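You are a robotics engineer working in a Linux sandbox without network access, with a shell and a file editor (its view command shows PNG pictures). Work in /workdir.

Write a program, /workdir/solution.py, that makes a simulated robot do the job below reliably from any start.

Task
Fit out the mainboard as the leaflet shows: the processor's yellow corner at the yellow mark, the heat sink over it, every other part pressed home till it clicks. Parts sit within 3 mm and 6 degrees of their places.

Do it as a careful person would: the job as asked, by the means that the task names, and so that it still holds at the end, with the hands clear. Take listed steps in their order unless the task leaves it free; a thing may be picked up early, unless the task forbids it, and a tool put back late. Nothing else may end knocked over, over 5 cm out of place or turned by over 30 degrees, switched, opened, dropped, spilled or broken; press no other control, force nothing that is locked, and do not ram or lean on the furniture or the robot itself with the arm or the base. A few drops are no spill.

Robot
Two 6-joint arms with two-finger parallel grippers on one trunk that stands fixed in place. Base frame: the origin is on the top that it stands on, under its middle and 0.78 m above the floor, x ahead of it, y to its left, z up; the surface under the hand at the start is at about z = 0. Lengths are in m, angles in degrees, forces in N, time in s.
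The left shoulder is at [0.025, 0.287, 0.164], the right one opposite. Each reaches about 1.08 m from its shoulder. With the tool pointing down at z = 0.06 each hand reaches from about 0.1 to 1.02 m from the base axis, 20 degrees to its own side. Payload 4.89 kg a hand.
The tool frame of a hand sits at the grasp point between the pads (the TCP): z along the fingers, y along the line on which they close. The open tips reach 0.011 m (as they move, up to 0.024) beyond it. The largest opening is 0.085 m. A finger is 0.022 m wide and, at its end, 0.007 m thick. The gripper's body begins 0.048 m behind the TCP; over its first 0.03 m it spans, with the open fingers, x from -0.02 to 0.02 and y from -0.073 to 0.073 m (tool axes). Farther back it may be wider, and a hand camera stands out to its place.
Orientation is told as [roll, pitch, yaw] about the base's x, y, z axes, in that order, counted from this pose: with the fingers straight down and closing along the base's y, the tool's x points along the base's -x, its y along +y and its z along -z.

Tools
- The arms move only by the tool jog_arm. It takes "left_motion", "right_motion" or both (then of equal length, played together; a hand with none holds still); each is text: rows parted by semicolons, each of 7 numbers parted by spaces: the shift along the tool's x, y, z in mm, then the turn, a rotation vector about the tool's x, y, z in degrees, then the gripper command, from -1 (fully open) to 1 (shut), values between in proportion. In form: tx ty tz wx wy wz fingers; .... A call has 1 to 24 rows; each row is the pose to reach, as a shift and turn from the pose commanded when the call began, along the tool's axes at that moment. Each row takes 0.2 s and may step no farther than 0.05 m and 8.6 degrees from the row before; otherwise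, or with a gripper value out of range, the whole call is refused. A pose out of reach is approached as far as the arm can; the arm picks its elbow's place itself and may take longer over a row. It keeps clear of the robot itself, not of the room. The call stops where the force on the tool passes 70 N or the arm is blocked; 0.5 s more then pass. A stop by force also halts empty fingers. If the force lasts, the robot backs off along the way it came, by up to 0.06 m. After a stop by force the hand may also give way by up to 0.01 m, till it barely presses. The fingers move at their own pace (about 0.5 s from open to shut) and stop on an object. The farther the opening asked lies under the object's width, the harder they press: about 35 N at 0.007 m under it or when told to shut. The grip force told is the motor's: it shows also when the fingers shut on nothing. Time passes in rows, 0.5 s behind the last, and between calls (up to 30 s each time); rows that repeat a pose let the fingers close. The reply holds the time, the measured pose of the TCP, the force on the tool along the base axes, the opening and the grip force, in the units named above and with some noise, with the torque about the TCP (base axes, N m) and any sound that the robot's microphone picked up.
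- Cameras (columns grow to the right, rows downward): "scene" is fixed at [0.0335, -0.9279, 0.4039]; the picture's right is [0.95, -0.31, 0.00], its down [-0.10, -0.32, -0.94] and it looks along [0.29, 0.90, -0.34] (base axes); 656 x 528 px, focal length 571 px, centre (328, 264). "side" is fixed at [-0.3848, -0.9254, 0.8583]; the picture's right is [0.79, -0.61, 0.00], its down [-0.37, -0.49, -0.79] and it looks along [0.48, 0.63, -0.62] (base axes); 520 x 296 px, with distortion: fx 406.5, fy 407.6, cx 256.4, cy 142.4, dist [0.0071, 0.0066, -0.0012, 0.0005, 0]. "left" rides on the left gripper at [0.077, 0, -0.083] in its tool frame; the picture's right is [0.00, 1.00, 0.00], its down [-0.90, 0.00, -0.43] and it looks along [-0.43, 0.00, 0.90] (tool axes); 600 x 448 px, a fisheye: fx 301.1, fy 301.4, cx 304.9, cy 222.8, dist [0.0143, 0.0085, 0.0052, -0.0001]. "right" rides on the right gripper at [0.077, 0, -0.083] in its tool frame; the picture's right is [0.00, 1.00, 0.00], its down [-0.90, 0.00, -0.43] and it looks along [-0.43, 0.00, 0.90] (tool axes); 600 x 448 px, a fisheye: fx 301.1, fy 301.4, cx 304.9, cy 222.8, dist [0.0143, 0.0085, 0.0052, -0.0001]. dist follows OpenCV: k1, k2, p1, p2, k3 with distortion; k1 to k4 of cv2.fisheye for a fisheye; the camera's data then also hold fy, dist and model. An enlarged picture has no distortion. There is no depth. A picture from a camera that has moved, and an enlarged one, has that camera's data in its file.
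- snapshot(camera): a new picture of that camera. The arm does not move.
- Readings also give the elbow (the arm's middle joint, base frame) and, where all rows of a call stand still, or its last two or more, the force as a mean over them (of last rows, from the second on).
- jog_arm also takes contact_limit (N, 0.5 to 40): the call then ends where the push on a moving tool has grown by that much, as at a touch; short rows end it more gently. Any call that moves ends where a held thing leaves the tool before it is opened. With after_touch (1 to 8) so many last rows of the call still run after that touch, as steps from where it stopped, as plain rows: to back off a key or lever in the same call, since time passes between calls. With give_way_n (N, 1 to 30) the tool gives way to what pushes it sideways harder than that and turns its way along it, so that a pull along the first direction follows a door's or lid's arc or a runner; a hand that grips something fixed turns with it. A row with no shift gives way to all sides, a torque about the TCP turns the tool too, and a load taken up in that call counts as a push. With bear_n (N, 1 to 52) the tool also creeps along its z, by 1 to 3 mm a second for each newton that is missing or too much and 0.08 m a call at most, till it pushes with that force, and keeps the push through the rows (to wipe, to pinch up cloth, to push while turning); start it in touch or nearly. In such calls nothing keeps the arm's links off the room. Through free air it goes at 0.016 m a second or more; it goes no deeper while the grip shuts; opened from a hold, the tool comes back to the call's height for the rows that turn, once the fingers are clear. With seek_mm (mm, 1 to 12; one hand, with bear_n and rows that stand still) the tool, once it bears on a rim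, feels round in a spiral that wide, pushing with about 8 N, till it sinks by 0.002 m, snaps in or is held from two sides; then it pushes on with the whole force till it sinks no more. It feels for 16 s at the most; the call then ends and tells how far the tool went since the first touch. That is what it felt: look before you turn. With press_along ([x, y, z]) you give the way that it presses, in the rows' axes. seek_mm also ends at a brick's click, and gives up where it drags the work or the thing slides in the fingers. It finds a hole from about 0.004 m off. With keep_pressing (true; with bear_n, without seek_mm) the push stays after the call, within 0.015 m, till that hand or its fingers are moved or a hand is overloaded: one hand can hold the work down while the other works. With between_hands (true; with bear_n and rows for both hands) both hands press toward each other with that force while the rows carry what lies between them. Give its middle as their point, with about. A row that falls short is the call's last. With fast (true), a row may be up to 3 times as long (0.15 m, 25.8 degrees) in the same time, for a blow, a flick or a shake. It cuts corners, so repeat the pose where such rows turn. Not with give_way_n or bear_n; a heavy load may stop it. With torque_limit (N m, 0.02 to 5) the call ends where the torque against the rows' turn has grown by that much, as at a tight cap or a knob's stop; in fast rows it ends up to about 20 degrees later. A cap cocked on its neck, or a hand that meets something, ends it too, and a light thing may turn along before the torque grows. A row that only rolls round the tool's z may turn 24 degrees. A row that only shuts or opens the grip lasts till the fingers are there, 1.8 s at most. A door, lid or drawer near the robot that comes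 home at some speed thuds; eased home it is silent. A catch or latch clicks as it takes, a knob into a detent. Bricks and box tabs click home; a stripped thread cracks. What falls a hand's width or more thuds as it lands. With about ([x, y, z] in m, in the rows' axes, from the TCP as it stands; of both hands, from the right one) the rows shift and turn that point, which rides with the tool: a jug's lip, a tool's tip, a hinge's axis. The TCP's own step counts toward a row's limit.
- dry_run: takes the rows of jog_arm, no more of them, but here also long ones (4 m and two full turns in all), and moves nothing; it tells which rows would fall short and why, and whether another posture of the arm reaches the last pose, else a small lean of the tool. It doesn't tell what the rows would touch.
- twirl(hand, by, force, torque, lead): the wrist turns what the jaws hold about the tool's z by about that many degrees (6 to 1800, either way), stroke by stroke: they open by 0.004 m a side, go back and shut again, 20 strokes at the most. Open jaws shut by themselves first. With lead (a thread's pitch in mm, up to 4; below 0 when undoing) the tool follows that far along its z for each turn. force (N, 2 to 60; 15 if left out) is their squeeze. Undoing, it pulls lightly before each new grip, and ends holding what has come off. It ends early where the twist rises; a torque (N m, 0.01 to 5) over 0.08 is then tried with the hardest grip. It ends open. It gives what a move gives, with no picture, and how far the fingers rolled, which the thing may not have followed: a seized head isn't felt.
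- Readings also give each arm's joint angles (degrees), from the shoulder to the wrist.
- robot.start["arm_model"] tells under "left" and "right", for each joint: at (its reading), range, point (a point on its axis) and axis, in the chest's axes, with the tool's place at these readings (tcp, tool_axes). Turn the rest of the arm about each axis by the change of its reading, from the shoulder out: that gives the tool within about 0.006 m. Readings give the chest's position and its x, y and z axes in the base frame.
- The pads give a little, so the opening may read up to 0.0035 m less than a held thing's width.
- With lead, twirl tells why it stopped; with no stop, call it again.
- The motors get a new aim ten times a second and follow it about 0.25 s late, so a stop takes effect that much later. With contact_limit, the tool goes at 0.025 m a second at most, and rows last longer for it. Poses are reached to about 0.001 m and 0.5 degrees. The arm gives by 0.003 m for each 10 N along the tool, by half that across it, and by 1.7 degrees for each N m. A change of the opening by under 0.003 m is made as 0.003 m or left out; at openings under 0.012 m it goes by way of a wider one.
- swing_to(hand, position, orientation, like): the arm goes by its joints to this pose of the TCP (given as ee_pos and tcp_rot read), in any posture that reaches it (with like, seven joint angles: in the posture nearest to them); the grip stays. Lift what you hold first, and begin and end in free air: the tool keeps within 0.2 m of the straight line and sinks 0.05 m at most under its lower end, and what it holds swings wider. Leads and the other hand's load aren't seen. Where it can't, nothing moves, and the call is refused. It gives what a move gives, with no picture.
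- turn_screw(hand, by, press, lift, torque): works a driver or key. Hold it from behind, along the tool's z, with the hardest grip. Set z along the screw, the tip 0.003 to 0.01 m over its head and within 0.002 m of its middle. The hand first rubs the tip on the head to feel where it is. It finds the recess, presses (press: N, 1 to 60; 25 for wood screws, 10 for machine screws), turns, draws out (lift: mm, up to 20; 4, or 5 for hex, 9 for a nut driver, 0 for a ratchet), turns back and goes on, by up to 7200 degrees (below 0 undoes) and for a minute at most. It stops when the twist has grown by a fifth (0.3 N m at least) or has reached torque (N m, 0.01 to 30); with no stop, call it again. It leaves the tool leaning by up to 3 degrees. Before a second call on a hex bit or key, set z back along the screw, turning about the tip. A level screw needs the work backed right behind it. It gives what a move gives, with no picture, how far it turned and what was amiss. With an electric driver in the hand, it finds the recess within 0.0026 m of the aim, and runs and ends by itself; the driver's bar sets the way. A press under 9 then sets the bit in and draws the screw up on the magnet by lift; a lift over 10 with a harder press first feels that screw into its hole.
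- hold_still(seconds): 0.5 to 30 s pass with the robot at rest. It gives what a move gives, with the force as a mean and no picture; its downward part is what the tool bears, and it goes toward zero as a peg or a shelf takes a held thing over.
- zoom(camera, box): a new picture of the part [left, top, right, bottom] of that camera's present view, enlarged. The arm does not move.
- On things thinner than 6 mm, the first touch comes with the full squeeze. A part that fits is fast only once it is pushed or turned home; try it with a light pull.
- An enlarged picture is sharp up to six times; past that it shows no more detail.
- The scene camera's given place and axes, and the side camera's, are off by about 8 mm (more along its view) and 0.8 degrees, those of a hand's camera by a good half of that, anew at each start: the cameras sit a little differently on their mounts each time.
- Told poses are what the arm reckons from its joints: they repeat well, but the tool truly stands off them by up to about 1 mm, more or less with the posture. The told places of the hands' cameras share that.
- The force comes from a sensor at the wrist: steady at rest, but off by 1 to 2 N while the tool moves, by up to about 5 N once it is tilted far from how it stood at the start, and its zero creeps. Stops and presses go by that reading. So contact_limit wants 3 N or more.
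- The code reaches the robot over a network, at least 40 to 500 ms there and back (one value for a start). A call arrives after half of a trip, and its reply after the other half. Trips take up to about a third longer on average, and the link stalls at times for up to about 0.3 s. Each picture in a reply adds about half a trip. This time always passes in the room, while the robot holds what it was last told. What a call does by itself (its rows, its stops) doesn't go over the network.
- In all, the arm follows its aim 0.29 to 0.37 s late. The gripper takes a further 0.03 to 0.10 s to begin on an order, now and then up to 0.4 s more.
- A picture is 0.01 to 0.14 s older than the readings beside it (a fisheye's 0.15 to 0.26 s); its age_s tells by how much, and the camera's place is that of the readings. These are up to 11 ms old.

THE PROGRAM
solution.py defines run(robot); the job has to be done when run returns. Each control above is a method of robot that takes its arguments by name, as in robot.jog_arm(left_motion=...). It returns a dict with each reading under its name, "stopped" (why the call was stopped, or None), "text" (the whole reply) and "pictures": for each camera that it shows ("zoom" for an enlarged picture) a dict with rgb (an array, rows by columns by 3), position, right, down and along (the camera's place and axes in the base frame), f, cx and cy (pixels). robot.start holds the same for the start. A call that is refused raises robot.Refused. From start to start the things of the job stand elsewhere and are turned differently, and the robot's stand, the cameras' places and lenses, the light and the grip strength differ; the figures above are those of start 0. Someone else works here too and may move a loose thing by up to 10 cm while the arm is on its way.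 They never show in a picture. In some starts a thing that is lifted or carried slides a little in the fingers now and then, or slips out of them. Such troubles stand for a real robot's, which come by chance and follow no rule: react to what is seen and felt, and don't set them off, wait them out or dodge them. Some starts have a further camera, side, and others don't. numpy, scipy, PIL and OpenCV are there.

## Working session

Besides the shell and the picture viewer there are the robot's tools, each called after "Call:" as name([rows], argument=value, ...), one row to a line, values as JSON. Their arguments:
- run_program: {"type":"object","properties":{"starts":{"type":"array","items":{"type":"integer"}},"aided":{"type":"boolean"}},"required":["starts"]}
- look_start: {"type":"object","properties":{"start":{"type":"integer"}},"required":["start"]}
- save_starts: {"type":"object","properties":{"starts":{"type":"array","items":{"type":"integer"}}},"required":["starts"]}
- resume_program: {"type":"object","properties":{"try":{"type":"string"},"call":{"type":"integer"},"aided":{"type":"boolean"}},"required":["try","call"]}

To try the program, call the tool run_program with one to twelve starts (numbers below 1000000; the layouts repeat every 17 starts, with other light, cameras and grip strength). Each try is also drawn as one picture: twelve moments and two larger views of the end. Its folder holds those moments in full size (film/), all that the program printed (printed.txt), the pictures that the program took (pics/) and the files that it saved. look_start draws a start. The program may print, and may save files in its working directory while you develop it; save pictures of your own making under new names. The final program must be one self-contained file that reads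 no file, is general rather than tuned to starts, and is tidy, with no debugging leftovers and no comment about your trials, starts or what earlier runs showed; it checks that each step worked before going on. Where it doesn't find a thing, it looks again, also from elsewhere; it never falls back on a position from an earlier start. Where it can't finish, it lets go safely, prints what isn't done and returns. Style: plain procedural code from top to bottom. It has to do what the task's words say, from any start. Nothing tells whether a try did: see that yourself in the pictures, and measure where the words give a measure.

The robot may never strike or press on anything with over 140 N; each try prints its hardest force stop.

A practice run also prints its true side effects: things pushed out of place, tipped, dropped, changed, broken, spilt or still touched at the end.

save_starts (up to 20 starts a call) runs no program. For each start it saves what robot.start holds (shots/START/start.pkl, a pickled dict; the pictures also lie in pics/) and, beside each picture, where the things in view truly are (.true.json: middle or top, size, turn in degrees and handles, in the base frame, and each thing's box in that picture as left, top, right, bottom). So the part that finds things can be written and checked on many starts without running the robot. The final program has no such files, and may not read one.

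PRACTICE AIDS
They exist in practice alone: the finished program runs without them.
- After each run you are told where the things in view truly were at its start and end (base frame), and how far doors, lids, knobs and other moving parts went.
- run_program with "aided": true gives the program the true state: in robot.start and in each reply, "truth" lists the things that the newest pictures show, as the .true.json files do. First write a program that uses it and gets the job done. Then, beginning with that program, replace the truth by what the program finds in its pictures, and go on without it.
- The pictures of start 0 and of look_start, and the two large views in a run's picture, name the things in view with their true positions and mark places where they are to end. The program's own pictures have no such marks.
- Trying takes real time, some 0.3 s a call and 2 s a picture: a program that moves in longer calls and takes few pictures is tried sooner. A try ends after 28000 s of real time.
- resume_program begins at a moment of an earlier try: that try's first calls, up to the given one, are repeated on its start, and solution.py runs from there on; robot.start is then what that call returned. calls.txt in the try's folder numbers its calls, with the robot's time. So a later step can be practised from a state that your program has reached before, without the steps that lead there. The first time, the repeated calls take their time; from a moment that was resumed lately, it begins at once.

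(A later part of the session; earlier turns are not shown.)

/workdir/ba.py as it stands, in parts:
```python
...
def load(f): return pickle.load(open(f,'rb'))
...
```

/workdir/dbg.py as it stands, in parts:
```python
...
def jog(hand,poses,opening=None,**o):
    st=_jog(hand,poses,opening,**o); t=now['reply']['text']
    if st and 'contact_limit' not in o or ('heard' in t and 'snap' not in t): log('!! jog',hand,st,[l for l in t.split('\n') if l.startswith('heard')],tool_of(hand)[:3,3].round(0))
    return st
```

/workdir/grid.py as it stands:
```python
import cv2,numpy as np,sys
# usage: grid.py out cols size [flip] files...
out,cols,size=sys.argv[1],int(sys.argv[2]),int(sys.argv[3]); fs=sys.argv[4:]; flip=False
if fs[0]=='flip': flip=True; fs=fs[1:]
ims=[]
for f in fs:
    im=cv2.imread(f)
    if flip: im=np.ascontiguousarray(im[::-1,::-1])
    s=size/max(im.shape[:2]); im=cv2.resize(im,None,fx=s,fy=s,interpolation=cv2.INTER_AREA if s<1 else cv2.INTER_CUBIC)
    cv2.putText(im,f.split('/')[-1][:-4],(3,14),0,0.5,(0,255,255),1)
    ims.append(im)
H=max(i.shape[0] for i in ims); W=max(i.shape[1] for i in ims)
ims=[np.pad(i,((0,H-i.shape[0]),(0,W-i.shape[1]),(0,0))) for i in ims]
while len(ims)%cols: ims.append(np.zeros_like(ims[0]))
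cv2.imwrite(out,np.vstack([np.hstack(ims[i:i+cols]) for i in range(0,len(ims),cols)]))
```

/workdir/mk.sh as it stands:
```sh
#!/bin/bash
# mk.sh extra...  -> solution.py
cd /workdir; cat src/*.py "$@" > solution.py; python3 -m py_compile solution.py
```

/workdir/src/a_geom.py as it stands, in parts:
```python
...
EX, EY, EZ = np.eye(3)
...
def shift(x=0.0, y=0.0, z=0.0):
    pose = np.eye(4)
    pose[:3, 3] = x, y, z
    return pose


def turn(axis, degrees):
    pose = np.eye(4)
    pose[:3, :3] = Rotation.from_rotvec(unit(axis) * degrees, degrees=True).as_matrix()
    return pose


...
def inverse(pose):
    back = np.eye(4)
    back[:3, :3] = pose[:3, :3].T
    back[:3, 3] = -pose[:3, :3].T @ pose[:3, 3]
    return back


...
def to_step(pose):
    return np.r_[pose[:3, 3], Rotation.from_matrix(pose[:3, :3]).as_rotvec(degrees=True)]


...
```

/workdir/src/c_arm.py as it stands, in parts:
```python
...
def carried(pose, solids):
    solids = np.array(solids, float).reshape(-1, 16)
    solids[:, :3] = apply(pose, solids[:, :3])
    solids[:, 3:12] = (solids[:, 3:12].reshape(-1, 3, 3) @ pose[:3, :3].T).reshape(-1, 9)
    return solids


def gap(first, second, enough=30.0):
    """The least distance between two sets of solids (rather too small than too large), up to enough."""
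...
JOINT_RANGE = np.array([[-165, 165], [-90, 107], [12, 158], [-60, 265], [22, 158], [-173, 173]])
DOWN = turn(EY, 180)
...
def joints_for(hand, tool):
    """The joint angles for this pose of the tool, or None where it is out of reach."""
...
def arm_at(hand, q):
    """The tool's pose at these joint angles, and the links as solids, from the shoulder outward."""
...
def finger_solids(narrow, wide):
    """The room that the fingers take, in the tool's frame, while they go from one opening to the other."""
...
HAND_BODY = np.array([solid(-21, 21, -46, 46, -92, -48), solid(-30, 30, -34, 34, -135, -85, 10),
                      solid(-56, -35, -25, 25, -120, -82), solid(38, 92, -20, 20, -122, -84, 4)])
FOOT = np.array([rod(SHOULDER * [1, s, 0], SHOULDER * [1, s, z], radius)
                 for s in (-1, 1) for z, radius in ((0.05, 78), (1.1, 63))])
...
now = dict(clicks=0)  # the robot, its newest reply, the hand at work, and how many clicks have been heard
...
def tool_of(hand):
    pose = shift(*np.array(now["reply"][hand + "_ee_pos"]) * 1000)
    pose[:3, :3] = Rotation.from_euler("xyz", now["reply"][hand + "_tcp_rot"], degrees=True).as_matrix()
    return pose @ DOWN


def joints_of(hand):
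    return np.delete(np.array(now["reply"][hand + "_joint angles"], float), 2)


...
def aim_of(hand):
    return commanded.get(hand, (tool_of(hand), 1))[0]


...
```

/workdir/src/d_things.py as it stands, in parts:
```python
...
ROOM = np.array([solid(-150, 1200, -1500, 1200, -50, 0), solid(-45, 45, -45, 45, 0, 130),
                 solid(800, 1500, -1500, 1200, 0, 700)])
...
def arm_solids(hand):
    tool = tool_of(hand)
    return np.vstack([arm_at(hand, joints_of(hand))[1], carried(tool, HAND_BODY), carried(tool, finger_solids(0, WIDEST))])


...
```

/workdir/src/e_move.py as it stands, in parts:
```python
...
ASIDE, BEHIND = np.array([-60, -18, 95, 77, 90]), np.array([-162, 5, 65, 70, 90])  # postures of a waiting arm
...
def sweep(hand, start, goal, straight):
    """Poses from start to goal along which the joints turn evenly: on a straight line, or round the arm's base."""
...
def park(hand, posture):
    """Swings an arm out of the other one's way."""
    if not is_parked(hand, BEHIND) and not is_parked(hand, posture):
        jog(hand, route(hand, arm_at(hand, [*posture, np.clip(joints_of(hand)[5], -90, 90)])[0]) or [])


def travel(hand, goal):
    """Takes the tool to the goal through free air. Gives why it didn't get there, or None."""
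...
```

View /workdir/v/t.png

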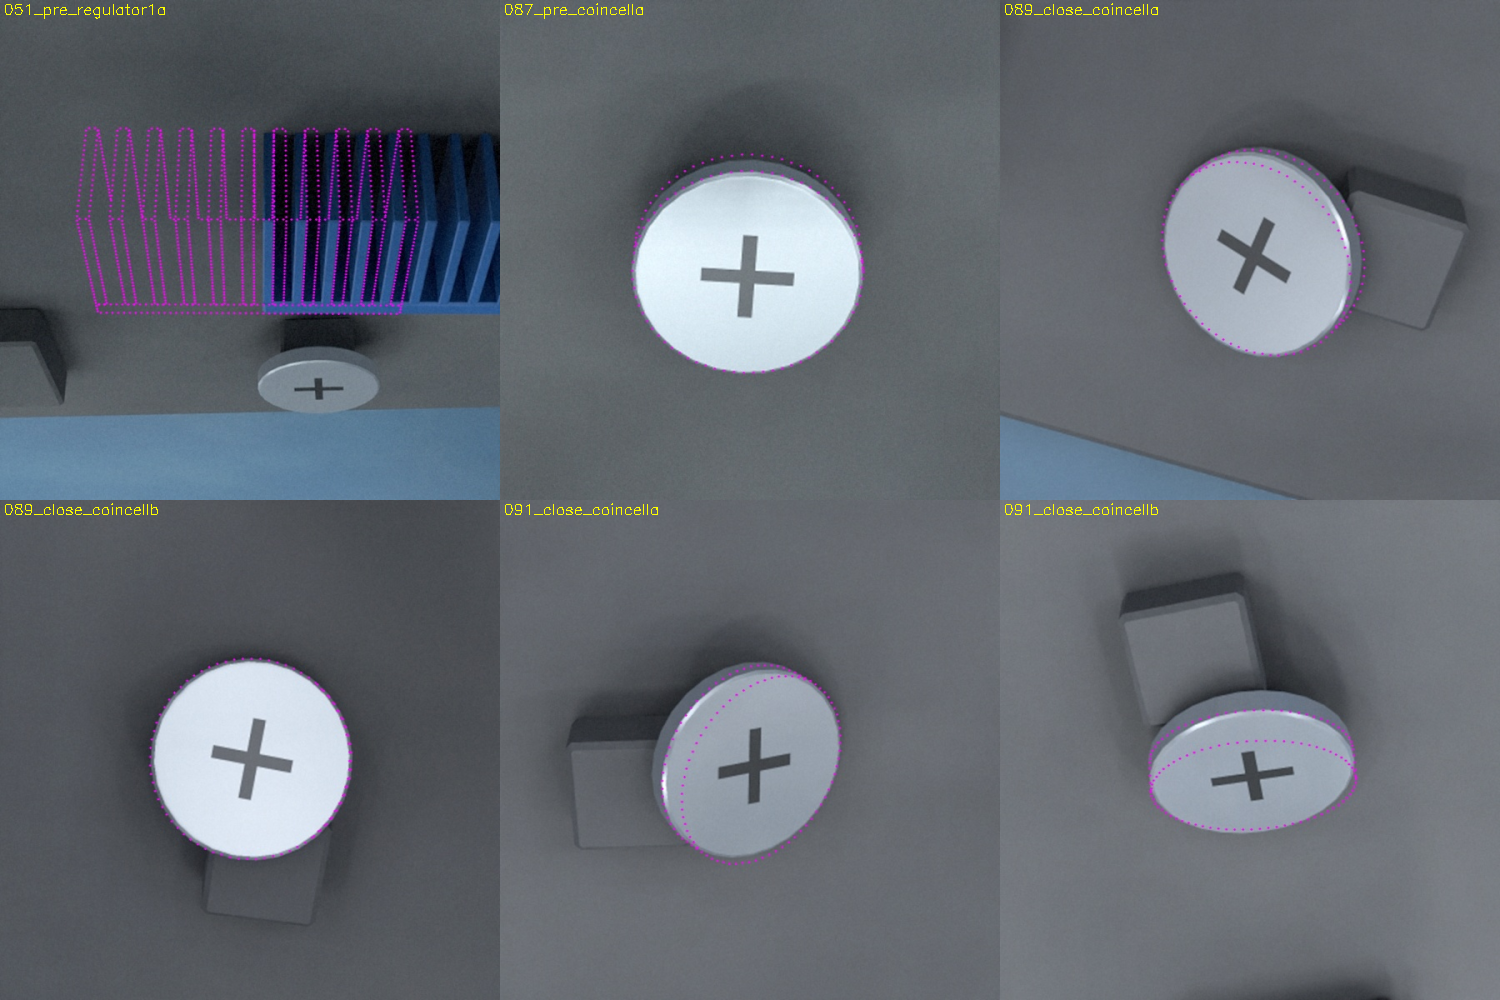

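```bash
cd /workdir; awk '/DONE coin/{f=1} f' runs/014_start2/log.txt | grep -v -E ' (down|shut|lifted|open|light|pressed) ' | cut -c1-170; cat runs/014_start2/printed.txt | tail -20
```

```text
[573] note DONE coin cell
[580] 086_close_stick1 2 [1.57, 1.42, 1.14] at [198.4 268.1  26. ] up [-0.  0.  1.] x [0.98 0.22 0.  ]
[580] == PLAN memory stick 1 right (1, 0, 0) cost 0.93 to board [ -5. -66.  14.   0.   0.   0.] cpu 107
[606] 087_pre_stick1 moved [-0.1 -0.   0.   0.1  0.   0. ] score 0.84
[615] 088_hand_stick1 moved [-0.2  0.  -0.   0.   0.4  0. ] score 0.63
[615] 089_seat_board moved [ 0.2 -0.7  0.  -0.   0.   0. ] score 0.66
[619] touch [389.3 -66.   66.7] F [-0.1 -1.6 -0.7] w 5.3 touch [-0.1  0.6  5.5  0.   0.   0.1]
[620] press [389.3 -65.9  66.3] F [-5.9 -2.6  9. ] w 5.3  
[622] press [389.8 -65.6  58.9] F [-5.9 -4.7 27.8] w 5.3 heard: snap  
[632] 090_seated_stick1 moved [-0.6 -0.   2.  -0.2  0.3  0.1] score 0.80
[632] note offset [ 0.08  0.1  -0.31 -0.3   0.09  0.21]
[632] note DONE memory stick
[654] 091_close_stick2 2 [1.49, 1.25, 1.08] at [215.2 188.9  26. ] up [-0.  0.  1.] x [0.98 0.21 0.  ]
[654] == PLAN memory stick 2 left (1, 0, 1) cost 0.93 to board [ -5. -88.  14.   0.   0.   0.] cpu 110
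[655] 092_pre_stick2 moved [-0.  -0.2  0.   0.1  0.   0.1] score 0.83
[664] 093_hand_stick2 moved [ 1.8  0.2 -2.8  0.  -7.3 -0.4] score 0.52
[664] 094_seat_board moved [-0.2 -0.4 -0.1 -0.   0.   0. ] score 0.65
[668] touch [392.3 -88.7  68.4] F [-0.1  1.   0.6] w 5.3 touch [ 0.4 -0.2  5.1  0.1 -0.  -0.2]
[670] press [391.8 -88.7  66.9] F [-2.3  1.8  6.7] w 5.3  
[671] press [392.  -89.   58.6] F [-5.7  5.7 29.1] w 5.3 heard: snap  
[681] 095_seated_stick2 moved [ 0.4  0.3  4.   1.4 -0.2  0.4] score 0.77
[681] note offset [ 0.31 -0.05 -0.84  1.61 -0.09  0.23]
[681] note DONE memory stick
[688] 096_close_stick3 2 [1.53, 1.3, 1.08] at [204.4 241.8  26. ] up [-0. -0.  1.] x [0.98 0.22 0.  ]
[688] == PLAN memory stick 3 right (1, 0, 0) cost 0.93 to board [-5. 66. 14.  0.  0.  0.] cpu 112
[692] note TROUBLE memory stick 3 no way there
[700] 097_close_stick3 2 [1.48, 1.21, 1.08] at [204.1 241.8  26. ] up [-0.  0.  1.] x [0.98 0.22 0.  ]
[700] == PLAN memory stick 3 right (1, 0, 1) cost 0.93 to board [-5. 66. 14.  0.  0.  0.] cpu 113
[720] 098_pre_stick3 moved [ 0.1 -0.  -0.   0.  -0.  -0. ] score 0.84
[729] 099_hand_stick3 moved [ 0.1  0.   0.  -0.  -0.2  0.1] score 0.53
[729] 100_seat_board moved [-0.  -0.4  0.   0.   0.   0.1] score 0.68
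[732] touch [390.1  65.9  66.3] F [ 0.8  0.4 -0.2] w 5.3 touch [ 0.6  0.2  5.3  0.1 -0.2  0.1]
[734] press [390.   66.   65.2] F [-1.6 -2.   7.1] w 5.3  
[736] press [390.2  66.7  59.5] F [-5.3 -5.9 28.7] w 5.3 heard: snap  
[745] 101_seated_stick3 moved [ 0.2 -0.5  1.2 -0.4  0.3  0. ] score 0.67
[745] note offset [ 0.76 -0.09 -0.25 -0.43  0.01  0.2 ]
[745] note DONE memory stick
[765] 102_close_stick4 2 [1.51, 1.37, 1.09] at [209.6 215.3  26. ] up [-0. -0.  1.] x [0.98 0.22 0.  ]
[765] == PLAN memory stick 4 right (1, 0, 1) cost 0.93 to board [-5. 88. 14.  0.  0.  0.] cpu 115
[785] 103_pre_stick4 moved [-0.1  0.2  0.   0.  -0.   0.1] score 0.83
[793] 104_hand_stick4 moved [-0.1  0.   0.1 -0.   0.3  0.1] score 0.56
[793] 105_seat_board moved [-0.4 -0.3  0.1  0.   0.   0.1] score 0.67
[796] touch [389.2  88.   65.5] F [ 1.  -0.4 -0.5] w 5.3 touch [-0.1  0.1  5.4  0.1  0.3 -0. ]
[798] press [389.2  87.9  64.6] F [-1.1 -2.1  7.5] w 5.3  
[800] press [389.8  88.1  58.4] F [-4.7 -3.9 28.2] w 5.3 heard: snap  
[808] 106_seated_stick4 moved [-0.3  0.1  0.4 -0.6  0.3 -0. ] score 0.72
[808] note offset [-0.29 -0.01 -1.18 -0.41  0.3   0.11]
[808] note DONE memory stick
[815] 107_close_round 2 [0.96, 0.96, 0.96] at [ 485.2 -244.9   17.5] up [0. 0. 1.] x [-1. -0.  0.]
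[815] == PLAN round heat sink right (0, 0, 1) cost 1.91 to board [ 0.  0. 21.  0.  0.  0.] cpu 118
[819] 108_pre_round moved [-0.3  0.   0.   0.1 -0.  -0. ] score 0.72
[828] 109_hand_round moved [-0.  -0.   0.1  0.1 -0.  -0. ] score 0.58
[828] 110_seat_board moved [-0.2  0.4 -0.   0.   0.   0.2] score 0.72
[833] touch [395.6   0.6  64.7] F [ 0.5 -0.3 -1.6] w 56.0 touch [ 0.6 -0.1  0.3  0.2 -0.1 -0.1]
[840] 111_seated_round moved [-0.3  0.2 -0.1 -0.1  0.2  0.1] score 0.73
[840] note offset [0.03 0.54 0.18 0.15 0.07 0.14]
[840] note DONE round heat sink
[848] 112_close_pin1 2 [1.02, 1.02, 0.86] at [ 334.5 -427.7    7. ] up [ 0.52 -0.85 -0.  ] x [-0.  0. -1.]
[848] == PLAN push pin 1 right (1, 75, 1) cost 2.21 to None [ 177. -180.    7.  127.   -0.  127.] cpu 122
[854] 113_pre_pin1 moved [-0.  -0.1 -0.1  0.   0.   0.1] score 0.63
[862] 114_hand_pin1 moved [ 0.   0.1 -0.1  0.1  0.4 -0.1] score 0.66
[866] touch [ 197.1 -180.1   29.8] F [1.4 0.1 1.2] w 13.6 touch [-0.6  0.1  0.4 -0.1  0.  -0.1]
[874] 115_close_pin1 2 [1.13, 1.12, 1.12] at [ 185.4 -177.8    7. ] up [ 1. -0. -0.] x [-0.  0. -1.]
[874] == PLAN push pin 1 right (1, 60, 0) cost 2.50 to tray [100.   4.  17.   0.   0. 150.] cpu 124
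[879] 116_pre_pin1 moved [ 0.   0.1 -0.1 -0.   0.1 -0.1] score 0.66
[890] 117_hand_pin1 moved [-0.2  0.1 -0.1  0.1  0.1  0. ] score 0.62
[890] 118_seat_tray moved [ 0.6 -0.1  0.  -0.   0.   0.1] score 0.58
[894] touch [ 361.8 -207.4   40.4] F [ 0.6 -0.1 -0.9] w 13.3 touch [-0.1 -0.1 -0.  -0.3  0.4 -0.1]
[903] 119_close_pin1 2 [1.32, 0.91, 0.0] at [ 379.5 -217.9   25. ] up [-0. -0.  1.] x [ 0.97 -0.26  0.  ]
[903] == PLAN push pin 1 right (1, 0, 1) cost 2.16 to round heat sink [  40.   40.    3.   -0.   -0. -135.] cpu 126
[905] 120_pre_pin1 moved [ 0.2  0.2  0.  -0.   0.   0. ] score 0.64
[914] 121_hand_pin1 moved [ 0.  -0.  -0.1 -0.1  0.1 -0. ] score 0.71
[914] 122_seat_round moved [ 0.2 -0.2  0.  -0.  -0.  -0.1] score 0.80
[917] touch [430.   35.1  64.9] F [ 0.3 -0.6 -2. ] w 13.6 touch [ 0.6 -0.1  5.5  0.1 -0.3  0.2]
[919] press [430.2  35.1  63.5] F [-2.  -2.3  8.6] w 13.6  
[921] press [430.9  35.9  55.2] F [-4.8 -2.2 24.6] w 13.6 heard: snap  
[930] 123_seated_pin1 moved [-0.7 -0.8  3.  -0.4  0.6 -0.1] score 0.65
[930] note offset [ 0.22 -0.26 -1.01 -0.07  0.25 -0.  ]
[930] note DONE push pin
[937] 124_close_pin2 2 [1.09, 1.09, 1.08] at [ 577.4 -356.1    7. ] up [ 0.98 -0.18 -0.  ] x [-0.  0. -1.]
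[937] == PLAN push pin 2 right (1, 90, 1) cost 1.86 to None [ 555. -325.    7.  101.  -42.  101.] cpu 130
[944] 125_pre_pin2 moved [-0.2 -0.  -0.1  0.   0.   0.1] score 0.64
[952] 126_hand_pin2 moved [ 0.  -0.1  0.2  0.2  0.2  0.2] score 0.74
[955] touch [ 567.  -337.    27.6] F [ 0.7 -0.1  1. ] w 13.6 touch [-0.6 -0.   0.4 -0.1 -0.2  0.1]
[963] 127_close_pin2 2 [1.07, 1.07, 0.98] at [ 560.2 -330.7    7. ] up [ 0.7  -0.71 -0.  ] x [-0.  0. -1.]
[963] == PLAN push pin 2 right (1, 60, 0) cost 2.50 to tray [100.   4.  17.   0.   0. 150.] cpu 131
[969] 128_pre_pin2 moved [-0.  -0.  -0.1  0.1  0.1 -0.1] score 0.67
[979] 129_hand_pin2 moved [ 0.4 -0.3 -0.  -0.1  0.  -0.1] score 0.66
[979] 130_seat_tray moved [ 0.8 -0.2  0.  -0.   0.   0.1] score 0.56
[982] touch [ 361.  -206.6   40.9] F [ 1.6 -0.7  0.5] w 13.3 touch [-0.2 -0.3  0.   0.3  0.1  0. ]
[992] 131_close_pin2 2 [1.35, 0.94, 0.0] at [ 380.5 -218.    25. ] up [-0. -0.  1.] x [ 0.96 -0.27  0.  ]
[992] == PLAN push pin 2 right (1, 0, 1) cost 1.88 to round heat sink [ -40.  -40.    3.   -0.   -0. -120.] cpu 133
[994] 132_pre_pin2 moved [-0.3  0.1 -0.1 -0.   0.   0. ] score 0.64
[1003] 133_hand_pin2 moved [ 0.   0.  -0.  -0.3  0.1 -0. ] score 0.66
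[1003] 134_seat_round moved [-0.3  0.1 -0.1 -0.  -0.  -0. ] score 0.83
[1006] touch [355.2 -39.9  64.6] F [ 1.7 -1.2 -1.2] w 13.3 touch [ 0.3  0.3  5.8 -0.1  0.1  0.2]
[1008] press [355.4 -39.8  63.3] F [-2.  -6.  10.5] w 13.3  
[1010] press [355.6 -39.2  55.9] F [-3.4 -5.9 26.2] w 13.3 heard: snap  
[1018] 135_seated_pin2 moved [ 0.2 -0.3  1.8 -0.9  0.5  0. ] score 0.70
[1018] note offset [ 0.49  0.07 -1.1  -0.61  0.34 -0.  ]
[1018] note DONE push pin
[1023] 136_close_pin3 2 [0.97, 0.96, 0.94] at [ 241.3 -137.4   16.6] up [-1.    0.02 -0.04] x [ 0.04 -0.04 -1.  ]
[1023] == PLAN push pin 3 left (1, 60, 0) cost 2.00 to tray [100. -32.  17.   0.   0.  45.] cpu 135
                                           ~~~~~~~^^^^^^^^^^^
  File "solution.py", line 1765, in do_step
    trouble = carry(name, *move, home=move[1] == fixture and HANDLING[kind_name]["clicks"])
  File "solution.py", line 1526, in carry
    trouble = take(name, hand, grasp)
  File "solution.py", line 1381, in take
    trouble = travel(hand, tool @ shift(z=-45))
  File "solution.py", line 723, in travel
    stopped = jog(hand, rows)
  File "solution.py", line 1838, in jog
    st=_jog(hand,poses,opening,**o); t=now['reply']['text']
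  File "solution.py", line 421, in jog
    now["reply"] = now["robot"].jog_arm(**{hand + "_motion": rows}, **options)
                   ~~~~~~~~~~~~~~~~~~~~^^^^^^^^^^^^^^^^^^^^^^^^^^^^^^^^^^^^^^^
           ~~~~~~~~~~~~^^
Refused: row 1 steps farther than a row can; nothing moved
```

```bash
cd /workdir; tail -12 runs/014_start8/log.txt | cut -c1-170; cat runs/014_start8/printed.txt | tail -22; tail -3 runs/014_start8/calls.txt | cut -c1-300; tail -3 runs/014_start2/calls.txt | cut -c1-300; grep -h -E 'TROUBLE|lost|!!|searching' runs/014_start{2,8}/log.txt | cut -c1-200; ls runs/014_start8 | grep -v '^[0-9]'
```

```text
[893] lifted [ 231.2 -280.8   63.9] F [ 0.4 -0.2 -0.1] w 20.0  
[896] 092_hand_coincell moved [ 0.4  0.2  0.4 -0.2  0.2  0. ] score 0.63
[896] 093_seat_board moved [ 0.1  0.3 -0.1  0.   0.  -0. ] score 0.59
[899] touch [217.  -26.1  44.2] F [0.7 0.1 1. ] w 20.0 touch [0.2 0.2 3.6 0.1 0.1 0.2]
[901] open [217.  -26.   44.1] F [ 0.3  0.  -0.1] w 30.3  
[908] 094_seated_coincell moved [-0.8 -0.2 -2.2 -0.5  1.7  0. ] score 0.86
[908] note offset [-0.86 -0.17  1.33 -0.62  1.56 -0.01]
[912] tips [216.  -26.8  45.6] F [ 0.7 -0.2  1. ] w 0.0 touch 
[914] press [216.1 -27.   43.8] F [-4.3  7.4 32.8] w 0.0 heard: snap  
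[921] 095_seated_coincell moved [ 0.3  0.2 -0.6  1.4  0.7 -0.1] score 0.86
[921] note offset [-0.59  0.02  0.71  0.83  2.3   0.02]
[921] note DONE coin cell
  File "solution.py", line 1628, in locate
    if name in things and look_closely(name):
                          ~~~~~~~~~~~~^^^^^^
  File "solution.py", line 1618, in look_closely
    views = look_round(hand, outline_of(name), name) or look_round(OTHER[hand], outline_of(name), name)
            ~~~~~~~~~~^^^^^^^^^^^^^^^^^^^^^^^^^^^^^^
  File "solution.py", line 812, in look_round
    if travel(hand, tool) is None:
       ~~~~~~^^^^^^^^^^^^
  File "solution.py", line 723, in travel
    stopped = jog(hand, rows)
  File "solution.py", line 1838, in jog
    st=_jog(hand,poses,opening,**o); t=now['reply']['text']
  File "solution.py", line 421, in jog
    now["reply"] = now["robot"].jog_arm(**{hand + "_motion": rows}, **options)
                   ~~~~~~~~~~~~~~~~~~~~^^^^^^^^^^^^^^^^^^^^^^^^^^^^^^^^^^^^^^^
           ~~~~~~~~~~~~^^
Refused: motion must be text of numbers, spaces and semicolons
389 926.5 s jog_arm
390 927.7 s jog_arm
391 929.0 s jog_arm
535 1028.9 s jog_arm
536 1037.6 s jog_arm
537 1043.0 s jog_arm
[692] note TROUBLE memory stick 3 no way there
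[551] note TROUBLE chipset heat sink fell short
[586] note TROUBLE chipset heat sink fell short
[622] note TROUBLE chipset heat sink fell short
[658] note TROUBLE chipset heat sink fell short
[843] !! jog left stopped in row 5 (left hand): it sank and bears again, or is held from two sides; the commanded pose is now the measured one [] [253. -44.  47.]
calls.txt
film
film.png
log.txt
pics
printed.txt
solution.py
state00.pk
state01.pk
state02.pk
state03.pk
state04.pk
state05.pk
state06.pk
```

```bash
cd /workdir; awk '/DONE regul/{n++} n>=2' runs/014_start8/log.txt | cut -c1-190 | head -75; cat runs/014_start8/printed.txt | head -12; ls runs/014_start8/film runs/014_start8/pics | head -30; python3 - <<'E'
import pickle
for s in (2,8):
    import glob
    f=sorted(glob.glob(f'runs/014_start{s}/state*.pk'))[-1]
    d=pickle.load(open(f,'rb'))
    print(f,{n:t['pose'][:3,3].round(0).tolist() for n,t in d['things'].items() if 'stick' in n or 'rack' in n})
E
```

```text
[516] note DONE regulator heat sink
[532] 069_close_chipset 2 [1.17, 1.17, 0.95] at [ 211.2 -394.6   16.1] up [-0.01 -0.36  0.93] x [-0.96 -0.26 -0.11]
[532] == PLAN chipset heat sink left (0, 15, 1) cost 0.93 to board [-115.  -80.   14.    0.    0.  180.] cpu 123
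[551] note TROUBLE chipset heat sink fell short
[569] 070_close_chipset 2 [1.16, 1.16, 0.94] at [ 211.2 -394.8   16.1] up [-0.01 -0.36  0.93] x [-0.96 -0.26 -0.1 ]
[569] == PLAN chipset heat sink left (0, -15, 0) cost 0.93 to board [-115.  -80.   14.    0.    0.    0.] cpu 126
[586] note TROUBLE chipset heat sink fell short
[604] 071_close_chipset 2 [1.16, 1.16, 0.95] at [ 211.  -394.7   15.9] up [-0.01 -0.36  0.93] x [0.96 0.26 0.11]
[604] == PLAN chipset heat sink left (0, 15, 1) cost 0.93 to board [-115.  -80.   14.    0.    0.  180.] cpu 129
[622] note TROUBLE chipset heat sink fell short
[640] 072_close_chipset 2 [1.15, 1.15, 1.15] at [ 211.4 -394.8   16.4] up [-0.01 -0.36  0.93] x [-0.96 -0.26 -0.11]
[640] == PLAN chipset heat sink left (0, -15, 0) cost 0.93 to board [-115.  -80.   14.    0.    0.    0.] cpu 131
[658] note TROUBLE chipset heat sink fell short
[676] 073_close_chipset 2 [1.16, 1.15, 0.94] at [ 211.2 -394.6   16.1] up [-0.01 -0.36  0.93] x [0.96 0.26 0.1 ]
[676] == PLAN chipset heat sink right (1, -30, 1) cost 1.20 to None [ 485. -455.    0.   -0.   -0. -135.] cpu 134
[686] 074_pre_chipset moved [ 0.1  0.1  0.  -0.   0.  -0. ] score 0.96
[689] down [ 223.2 -399.3   37.5] F [0.3 0.1 0.2] w 48.1  
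[691] shut [ 222.9 -399.2   37.8] F [ 0.1 -0.2  0.3] w 34.0  
[693] lifted [ 222.9 -399.1   62.7] F [ 0.3 -0.1 -0.5] w 34.0  
[696] 075_hand_chipset moved [-0.3 -0.3 -0.2 -0.4  0.4  0. ] score 0.87
[700] touch [ 493.2 -446.5   31.3] F [-0.2  0.3  0.2] w 34.0 touch [ 0.5 -0.2  0.1 -0.1 -0.1  0.1]
[701] open [ 493.2 -446.5   31.3] F [-0.1  0.3 -0.7] w 43.7  
[709] 076_close_chipset 2 [1.22, 1.22, 1.07] at [ 484.6 -455.2    9. ] up [-0. -0.  1.] x [-0.7  -0.71 -0.  ]
[709] == PLAN chipset heat sink right (0, 0, 1) cost 1.09 to board [-115.  -80.   14.    0.    0.    0.] cpu 137
[713] 077_pre_chipset moved [ 0.1 -0.  -0.  -0.1 -0.1 -0.1] score 0.94
[716] down [ 484.8 -455.3   30.5] F [ 0.1  0.2 -0.2] w 48.5  
[718] shut [ 484.7 -455.3   30.6] F [-0.4 -0.2  0.2] w 34.0  
[720] lifted [ 484.4 -455.1   56. ] F [-0.5  0.  -0.7] w 34.0  
[725] 078_hand_chipset moved [-0.   0.2 -0.1  0.3  0.  -0. ] score 0.85
[725] 079_seat_board moved [-0.1  0.5 -0.   0.   0.  -0. ] score 0.60
[729] touch [230.9 -79.5  47. ] F [-0.7  0.  -0.3] w 34.0 touch [ 0.2  0.2  2.3 -0.1 -0.1 -0.2]
[731] press [231.  -79.6  45.9] F [-2.3 -2.1  9.3] w 34.0  
[731] light [231.  -79.6  45.9] F [-2.3 -2.1  9.3] w 34.0  [ 0.3  0.2  1.2  0.  -0.1 -0.1]
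[733] press [231.  -79.3  42.1] F [-8.3 -3.2 27.8] w 34.0 heard: snap  
[733] pressed [231.  -79.3  42.1] F [-8.3 -3.2 27.8] w 34.0 heard: snap  [ 0.3  0.5 -2.6  0.1  0.  -0.1]
[735] open [230.9 -79.3  42.1] F [-0.2 -0.2  0. ] w 38.9  
[742] 080_seated_chipset moved [-0.1 -0.5  2.6  0.1 -0.1 -0.2] score 0.86
[742] note offset [ 0.11  0.53  0.05  0.26 -0.13 -0.22]
[742] note DONE chipset heat sink
[748] 081_close_beeper 2 [1.16, 1.16, 1.06] at [ 234.8 -152.4    7. ] up [ 0.41 -0.91  0.  ] x [ 0. -0. -1.]
[748] == PLAN beeper left (1, 45, 1) cost 2.63 to tray [ 100. -144.   15.    0.    0.  120.] cpu 140
[764] 082_pre_beeper moved [ 0.  -0.6 -0.1  0.   0.   0. ] score 0.58
[768] down [ 241.6 -166.1   25.2] F [ 0.6  1.3 -1.4] w 28.5  
[769] shut [ 241.7 -166.4   25.3] F [ 0.7  1.  -1.4] w 13.7  
[771] lifted [ 241.3 -166.2   50.3] F [ 0.6  1.4 -1.5] w 13.7  
[775] 083_hand_beeper moved [-0.   0.1  0.1  0.2  0.1 -0. ] score 0.72
[775] 084_seat_tray moved [ 0.4 -0.4  0.5 -0.   0.   0. ] score 0.63
[779] touch [ 322.1 -350.5   33.3] F [-1.  -2.   2.3] w 13.7 touch [-0.3 -0.2  0.2  0.1  0.2  0.1]
[781] open [ 322.1 -350.5   33.2] F [-0.9 -1.7  0.7] w 23.3  
[801] 085_close_beeper 2 [0.8, 0.69, 0.56] at [ 328.4 -365.1   17.8] up [ 0. -0.  1.] x [ 1.    0.09 -0.  ]
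[801] == PLAN beeper left (1, 0, 0) cost 2.33 to board [-91. -46.  19.  -0.  -0. -90.] cpu 143
[818] 086_pre_beeper moved [0.3 0.2 0.  0.  0.  0. ] score 0.36
[821] down [ 329.3 -364.7   40.7] F [ 0.4  0.1 -0.1] w 28.5  
[822] shut [ 329.3 -364.8   40.6] F [ 0.3  0.  -0.1] w 13.7  
[824] lifted [ 329.2 -364.5   66.1] F [ 0.3  0.2 -0.5] w 13.7  
[827] 087_hand_beeper moved [ 0.  -0.  -0.1 -0.1  0.  -0. ] score 0.32
[827] 088_seat_board moved [ 0.3 -0.3 -0.  -0.   0.   0.1] score 0.67
[831] touch [254.7 -46.7  51.1] F [ 0.7 -0.3  0.8] w 13.7 touch [-0.1 -0.5  6.  -0.  -0.3 -0.1]
[833] press [254.7 -46.7  51.1] F [-1.1  1.6  8. ] w 13.7  
[833] light [254.7 -46.7  51.1] F [-1.1  1.6  8. ] w 13.7  [-0.1 -0.5  6.  -0.  -0.3 -0.1]
[843] !! jog left stopped in row 5 (left hand): it sank and bears again, or is held from two sides; the commanded pose is now the measured one [] [253. -44.  47.]
[843] press [252.9 -43.9  47.1] F [ 2.3 -0.1  1. ] w 13.7 stopped in row 5 (left hand): it sank and bears again, or is held from two sides; the commanded pose is now the measured one 
[843] sought [252.9 -43.9  47.1] F [ 2.3 -0.1  1. ] w 13.7 stopped in row 5 (left hand): it sank and bears again, or is held from two sides; the commanded pose is now the measured one [-3.2 
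[843]    TEXT: left joints allow a turn about the tool's z of: [130.0, -210.0] | the left tool went since the first touch: [-0.0019, 0.0028, -0.0041] | stopped in row 5 (left hand): it sank 
[845] press [253.6 -44.6  40.6] F [ 0.9  2.5 22.6] w 13.7 heard: snap  
[845] pressed [253.6 -44.6  40.6] F [ 0.9  2.5 22.6] w 13.7 heard: snap  [-2.4 -0.9 -4.4  1.6  0.1  0.5]
[848] open [253.7 -44.6  40.2] F [0.4 0.1 0.2] w 24.1  
[854] 089_seated_beeper moved [-0.1 -1.4  0.8 -0.   0.5  0.1] score 0.38
[854] note offset [-0.63  0.66 -3.66  0.13 -1.07 -0.  ]
[854] note DONE beeper
[871] 090_close_coincell 2 [1.63, 1.04] at [ 230.4 -280.3   16.4] up [ 0. -0.  1.] x [ 1.    0.04 -0.  ]
[871] == PLAN coin cell left (1, 0, 1) cost 2.76 to board [-129.  -26.   17.   -0.   -0. -150.] cpu 145
[887] 091_pre_coincell moved [ 0.2 -0.3 -0.1  0.   0.   0. ] score 0.73
[890] down [ 231.4 -281.    39. ] F [ 0.1 -0.5  0.3] w 33.7  
[891] shut [ 231.4 -280.9   38.8] F [ 0.3 -0.4  0.3] w 20.0  
Traceback (most recent call last):
  File "solution.py", line 1780, in run
    while undone and "board" in things and do_step(undone[0]):
                                           ~~~~~~~^^^^^^^^^^^
  File "solution.py", line 1750, in do_step
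    if not locate(name):
           ~~~~~~^^^^^^
  File "solution.py", line 1628, in locate
runs/014_start8/film:
00_0s.png
01_23s.png
02_48s.png
03_109s.png
04_150s.png
05_216s.png
06_272s.png
07_349s.png
08_444s.png
09_628s.png
10_777s.png
11_929s.png

runs/014_start8/pics:
000_left.json
000_left.png
000_right.json
000_right.png
000_scene.json
000_scene.png
000_side.json
000_side.png
004_zoom.json
004_zoom.png
006_zoom.json
006_zoom.png
009_zoom.json
009_zoom.png
011_zoom.json
runs/014_start2/state13.pk {'rack': [207.0, 229.0, 0.0], 'memory stick 1': [390.0, -66.0, 14.0], 'memory stick 2': [391.0, -88.0, 13.0], 'memory stick 3': [391.0, 66.0, 14.0], 'memory stick 4': [390.0, 88.0, 13.0]}
runs/014_start8/state06.pk {'rack': [209.0, 249.0, -0.0], 'memory stick 1': [226.0, 287.0, 8.0], 'memory stick 2': [214.0, 261.0, 8.0], 'memory stick 3': [202.0, 237.0, 8.0], 'memory stick 4': [192.0, 212.0, 8.0]}
```

```bash
cd /workdir; grep -h -i -E 'short|clear of|own body|itself' runs/*/printed.txt | cut -c1-420 | sort | uniq -c | sort -rn | head -20; cat mock.py | head -60; cat t10.py
```

```text
      2 TROUBLE fell short
      1 {'stopped': None, 'text': "right hand would fall short: row 3 (row 3: the arm would meet the robot's body; short by 0.041 m and 0.0 degrees; no clear posture reaches the last pose from here; it does with the tool turned by [-15.0, 0.0, 0.0] degrees about the base axes)", 'right hand would fall short': "row 3 (row 3: the arm would meet the robot's body; short by 0.041 m and 0.0 degrees; no clear posture reaches the la
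# kinematic stand-in for the robot (dev only)
class Mock:
    def __init__(s,start):
        s.start=start; s.r=dict(start); s.r['stopped']=None; s.r['text']=''; s.rows=0; s.calls=0; s.pics=0
    def jog_arm(s,**kw):
        s.calls+=1; r=dict(s.r)
        for h in HANDS:
            if h+'_motion' in kw:
                rows=[np.array(x.split(),float) for x in kw[h+'_motion'].split(';')]; prev=np.zeros(7)
                for x in rows:
                    d=to_step(inverse(from_step(prev[:6]))@from_step(x[:6])); assert np.linalg.norm(d[:3])<=50 and np.linalg.norm(d[3:])<=8.6,d; prev=x
                s.rows+=len(rows); T=tool_of(h)@from_step(rows[-1][:6]); r['clock']+=.2*len(rows)+.8
                r[h+'_ee_pos']=T[:3,3]/1000; r[h+'_tcp_rot']=Rotation.from_matrix((T@DOWN)[:3,:3]).as_euler('xyz',degrees=True)
                q=joints_for(h,T)
                if q is not None: r[h+'_joint angles']=np.insert(q,2,0)
                r[h+'_width']=.085*(1-rows[-1][6])/2
        s.r=r; return r
def why(hand,tool,around):
    q=joints_for(hand,tool)
    if q is None: return 'IK'
    links, body = arm_at(hand, q)[1], carried(tool, HAND_BODY)
    return q.round(0),np.round([gap(body, around) - 5, gap(links[2:], around) - 12, gap(body, links[3:5]) - 5,gap(np.vstack([body, links[4:]]), links[:2]) - 10],1)
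import time,pickle,sys,glob
for f in sorted(glob.glob('/workdir/src/*.py')): exec(compile(open(f).read(),f,'exec'))
exec(open('mock.py').read()); np.set_printoptions(suppress=True,precision=2,linewidth=200)
s=int(sys.argv[1]); OUT=[]; G=[None]
def short(n): return n.replace(' heat sink','').replace('memory ','').replace('push ','').replace(' ','')
def DEBUG(tag,*a):
    if tag=='plan':
        name,plan,fx,places=a; OUT.append(f"{short(name)}>{fx and fx[:4]}"+(f"({plan[0][0]}{plan[1]['way'][1]})" if plan else '(NONE)')); G[0]=plan and plan[1]
    elif tag=='note' and a[0] in('TROUBLE','no move','putting back'): OUT.append('!!'+str(a))
def zoom(hand,points): now['robot'].pics+=1; return {}
def fit_thing(name,*a,**k): return things[name]['pose'],1.0
def see_in_hand(hand): things[held[hand][0]]['pose']=tool_of(hand)@held[hand][1]
def find(*a): return True
def press(hand,*a,**k): now['clicks']+=1
def look_over_bench(): things.update(pickle.load(open(f'runs/013_start{s}/things.pk','rb'))); now['hand']='right'; return []
_o=opening_of
def opening_of(hand): return max(_o(hand),G[0]['width'] if G[0] and opening_asked[hand]==0 else 0)
_s=slide
def slide(hand,goal,stride=20,**o): return _s(hand,shift(z=2.5)@goal if stride==3 else goal,stride,**o)
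_l=look_round
def look_round(hand,points,name=None,count=2,*a):
    v=_l(hand,points,name,count,*a)
    if len(v)<count: OUT.append(f'[{len(v)} views {name} {hand}]')
    return v
_r=route
def route(hand,goal):
    r=_r(hand,goal)
    if r is None and held[hand] and len(sys.argv)>2:
        ar=np.vstack([standing_about(),arm_solids(OTHER[hand])]); st=aim_of(hand)
        print('NOROUTE',hand,st[:3,3],joints_for(hand,st).round(0),'->',goal[:3,3],why(hand,goal,ar)); pickle.dump((things,held,now['reply'],commanded,opening_asked,goal,hand),open('noroute.pk','wb')); sys.exit()
    return r
m=Mock(pickle.load(open(f'shots/{s}/start.pkl','rb'))); t0=time.time(); run(m); print(s,'calls',m.calls,'pics',m.pics,'clock %.0f cpu %.0f'%(m.r['clock'],time.time()-t0),' '.join(o for o in OUT if '>boar' not in o and '>roun' not in o))
```

```bash
cd /workdir
cat > p1.py <<'E'

def run(robot):
    now.update(robot=robot, reply=robot.start, hand='right')
    rng=np.random.default_rng(1); out=[]
    hand='right'
    for posture in (ASIDE,BEHIND):
        park('left',posture)
        travel(hand,shift(350,-150,300)@DOWN)
        start=aim_of(hand); other=arm_solids('left'); n=0
        while n<(250 if posture is ASIDE else 650):
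            lean=rng.uniform(0,65)*(rng.random()<.75)
            goal=shift(rng.uniform(60,500),rng.uniform(-600,560),rng.uniform(20,220) if rng.random()<.4 else rng.uniform(20,60))@turn(EZ,rng.uniform(0,360))@turn(EY,lean*rng.choice([-1,1]))@DOWN
            q=joints_for(hand,goal)
            if q is None or np.abs(q[:,None]-JOINT_RANGE).min()<4: continue
            links,body=arm_at(hand,q)[1],np.vstack([carried(goal,HAND_BODY),carried(goal,finger_solids(85,85))])
            if gap(np.vstack([body,links[2:]]),ROOM[:1])<0: continue
            rob=np.vstack([other,FOOT,ROOM[1:2]])
            g=min(gap(body,rob,99),gap(links[2:],rob,99),gap(np.vstack([body,links[4:]]),links[:2],99))
            if not -15<g<75: continue
            up=shift(z=max(0,300-goal[2,3]))@goal
            path=sweep(hand,start,up,False)
            if path is None: continue
            poses=path[6::6]+[goal]
            steps=[to_step(inverse(start)@p) for p in poses]
            if max(np.linalg.norm(s[3:]) for s in steps)>170: continue
            rows="; ".join(" ".join(f"{x:.3f}" for x in [*s,-1]) for s in steps)
            try: t=robot.dry_run(right_motion=rows)['text']
            except Exception as e: t='REFUSED '+str(e)
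            out.append(dict(goal=goal,up=up,other=joints_of('left'),otool=tool_of('left'),text=t,poses=poses)); n+=1
        pickle.dump(out,open('probe.pk','wb'))
E
./mk.sh dbg.py p1.py
```

```text
(no output)
```

Call:
run_program(starts=[3])

```text
start 3: the program ran to its end; ended at 95 s after 904 calls; force stops 0; side effects: none; picture: runs/015_start3/film.png
truly, at the start (base frame, m): processor middle [0.28, -0.272, 0.017], turned -90.0 degrees; round heat sink middle [0.504, -0.301, 0.018], turned -54.0 degrees; chipset heat sink middle [0.127, -0.291, 0.009], turned 59.0 degrees; regulator heat sink middle [0.324, -0.223, 0.007], turned -1.0 degrees; regulator heat sink middle [0.331, -0.38, 0.02], turned -90.0 degrees; coin cell middle [0.28, -0.33, 0.017], turned -90.0 degrees; beeper middle [0.167, -0.374, 0.007], turned 23.0 degrees; red memory stick middle [0.233, 0.239, 0.026], turned -78.0 degrees; red memory stick middle [0.239, 0.213, 0.026], turned -78.0 degrees; red memory stick middle [0.244, 0.186, 0.026], turned -78.0 degrees; red memory stick middle [0.249, 0.16, 0.026], turned -78.0 degrees; push pin middle [0.212, -0.287, 0.007], turned 150.0 degrees; push pin middle [0.521, -0.409, 0.007], turned 104.0 degrees; push pin middle [0.445, -0.415, 0.007], turned 47.0 degrees; push pin middle [0.334, -0.275, 0.015], turned 115.0 degrees; processor fan middle [0.396, -0.514, 0.008], turned -127.0 degrees
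truly, at the end (base frame, m): processor middle [0.28, -0.272, 0.017], turned -90.0 degrees; round heat sink middle [0.504, -0.301, 0.018], turned -54.0 degrees; chipset heat sink middle [0.127, -0.291, 0.009], turned 59.0 degrees; regulator heat sink middle [0.324, -0.223, 0.007], turned -1.0 degrees; regulator heat sink middle [0.331, -0.38, 0.02], turned -90.0 degrees; coin cell middle [0.28, -0.33, 0.017], turned -90.0 degrees; beeper middle [0.167, -0.374, 0.007], turned 23.0 degrees; red memory stick middle [0.233, 0.239, 0.026], turned -78.0 degrees; red memory stick middle [0.239, 0.213, 0.026], turned -78.0 degrees; red memory stick middle [0.244, 0.186, 0.026], turned -78.0 degrees; red memory stick middle [0.249, 0.16, 0.026], turned -78.0 degrees; push pin middle [0.212, -0.287, 0.007], turned 150.0 degrees; push pin middle [0.521, -0.409, 0.007], turned 104.0 degrees; push pin middle [0.445, -0.415, 0.007], turned 47.0 degrees; push pin middle [0.334, -0.275, 0.015], turned 115.0 degrees; processor fan middle [0.396, -0.514, 0.008], turned -127.0 degrees
```

```bash
cd /workdir; cat > a1.py <<'E'
from lib import *
import collections
D=pickle.load(open('runs/015_start3/probe.pk','rb'))
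print(len(D)); print(collections.Counter(re.sub(r'[-\d.]+','#',d['text'])[:110] for d in D).most_common(8))
rows=[]
for d in D:
    q=joints_for('right',d['goal']); L=arm_at('right',q)[1]; body=carried(d['goal'],HAND_BODY); fing=carried(d['goal'],finger_solids(85,85))
    O=arm_at('left',d['other'])[1]; OB=np.vstack([carried(d['otool'],HAND_BODY),carried(d['otool'],finger_solids(85,85))])
    parts=dict(fing=fing,body=body,wrist=L[4:],fore=L[2:4]); obs=dict(o_up=O[:3],o_rest=np.vstack([O[3:],OB]),o_foot=FOOT[2:] if FOOT[2][1]>0 else FOOT[:2],foot=FOOT[:2] if FOOT[2][1]>0 else FOOT[2:],post=ROOM[1:2],own=L[:2])
    g={(a,b):gap(A,B,120) for a,A in parts.items() for b,B in obs.items() if not(a=='fore' and b in('own','foot'))}
    m=re.search(r'short: rows? (\d+)',d['text']); 
    d['g']=g; d['bad']=int(m.group(1)) if m else 0
pickle.dump(D,open('probe2.pk','wb'))
print(collections.Counter(d['bad'] for d in D))
for k in D[0]['g']:
    sel=[d for d in D if d['bad'] in(0,11) and min(d['g'],key=d['g'].get)==k]
    if sel: print(k,'ok',np.sort([round(d['g'][k]) for d in sel if not d['bad']])[:12],'n',sum(not d['bad'] for d in sel),' bad',np.sort([round(d['g'][k]) for d in sel if d['bad']])[-12:],'n',sum(d['bad']>0 for d in sel))
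E
python3 a1.py
```

```text
900
[('every row is in reach', 695), ("right hand would fall short: row # (row #: the arm would meet the robot's body; short by # m and # degrees; no", 74), ('right hand would fall short: row # (row #: the arm would meet the other arm; short by # m and # degrees; no cl', 38), ('right hand would fall short: row #, # (row #: the arm would meet the other arm; short by # m and # degrees; an', 15), ('right hand would fall short: row #, #, # (row #: the arm would meet the other arm; short by # m and # degrees;', 15), ("right hand would fall short: row # (row #: the arm would meet the robot's body; short by # m and # degrees; an", 13), ('right hand would fall short: row # (row #: the arm would meet the other arm; short by # m and # degrees; anoth', 11), ('right hand would fall short: row #, # (row #: the arm would meet the other arm; short by # m and # degrees; no', 10)]
Counter({0: 695, 11: 136, 10: 32, 9: 20, 8: 12, 7: 4, 6: 1})
('fing', 'o_up') ok [ 0  4 19 25 28 31 31 33 35 37 38 42] n 33  bad [-11  -7  -2   0   1   4   5   6   7  17  17  22] n 12
('fing', 'o_foot') ok [15 18 20 21 27 30 34 35 36 40 42 45] n 41  bad [ 9 11 14 14 15 19 20 20 20 21 23 30] n 22
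('fing', 'foot') ok [31 31 33 35 36 37 39 42 44 45 46 46] n 19  bad [-15 -13  -6  -2   3   5   9  11  14  32  40] n 11
('fing', 'post') ok [-11 -10  -9  -9  -7  -7  -6  -4  -4  -3  -3  -2] n 145  bad [-12 -11 -11  -8  -6  -3  -2   0  24  27  29  60] n 12
('fing', 'own') ok [ 9 14 16 19 25 26 26 26 27 28 29 31] n 70  bad [ 8  9  9  9 10 13 16 17 17 22 23 43] n 24
('body', 'o_up') ok [-8 12 15 17 18 20 25 25 32 43 49 50] n 23  bad [-12 -12  -9  -8   2   6   6   8   9   9  14  23] n 12
('body', 'o_foot') ok [12 15 19 26 28 29 34 34 34 35 40 42] n 31  bad [-15 -10  -4  -2   2  11] n 6
('body', 'post') ok [-15 -13 -13 -13 -13 -12  -9  -7  -5  -5  -4  -3] n 107  bad [-14 -12  -9  -9] n 4
('body', 'own') ok [23 29 32 33 34 36 40 42 45 50 51 52] n 30  bad [12 13 13 14 15 17 17 18 23 26 45 61] n 23
('wrist', 'o_up') ok [ 4  9 17 27 30 31 35 42 43 45 68 68] n 14  bad [9] n 1
('wrist', 'o_foot') ok [ 0  3 12 15 20 20 28 29 40 44 44 48] n 19  bad [-14 -12  -9] n 3
('wrist', 'post') ok [-9 -7 -6  3  5  6 11 12 13 16 20 22] n 44  bad [-6 15 23 23 42] n 5
('wrist', 'own') ok [52 53 53 54 54 54 55 55 55 55 55 55] n 119  bad [66] n 1
```

```bash
cd /workdir; python3 grid.py v/t.png 3 450 runs/014_start8/085_close_beeper?.jpg runs/014_start8/086_pre_beepera.jpg runs/014_start8/087_hand_beepera.jpg runs/014_start8/089_seated_beeper?.jpg runs/014_start1/098_seated_stick2?.jpg runs/014_start2/093_hand_stick2a.jpg
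```

```text
(no output)
```

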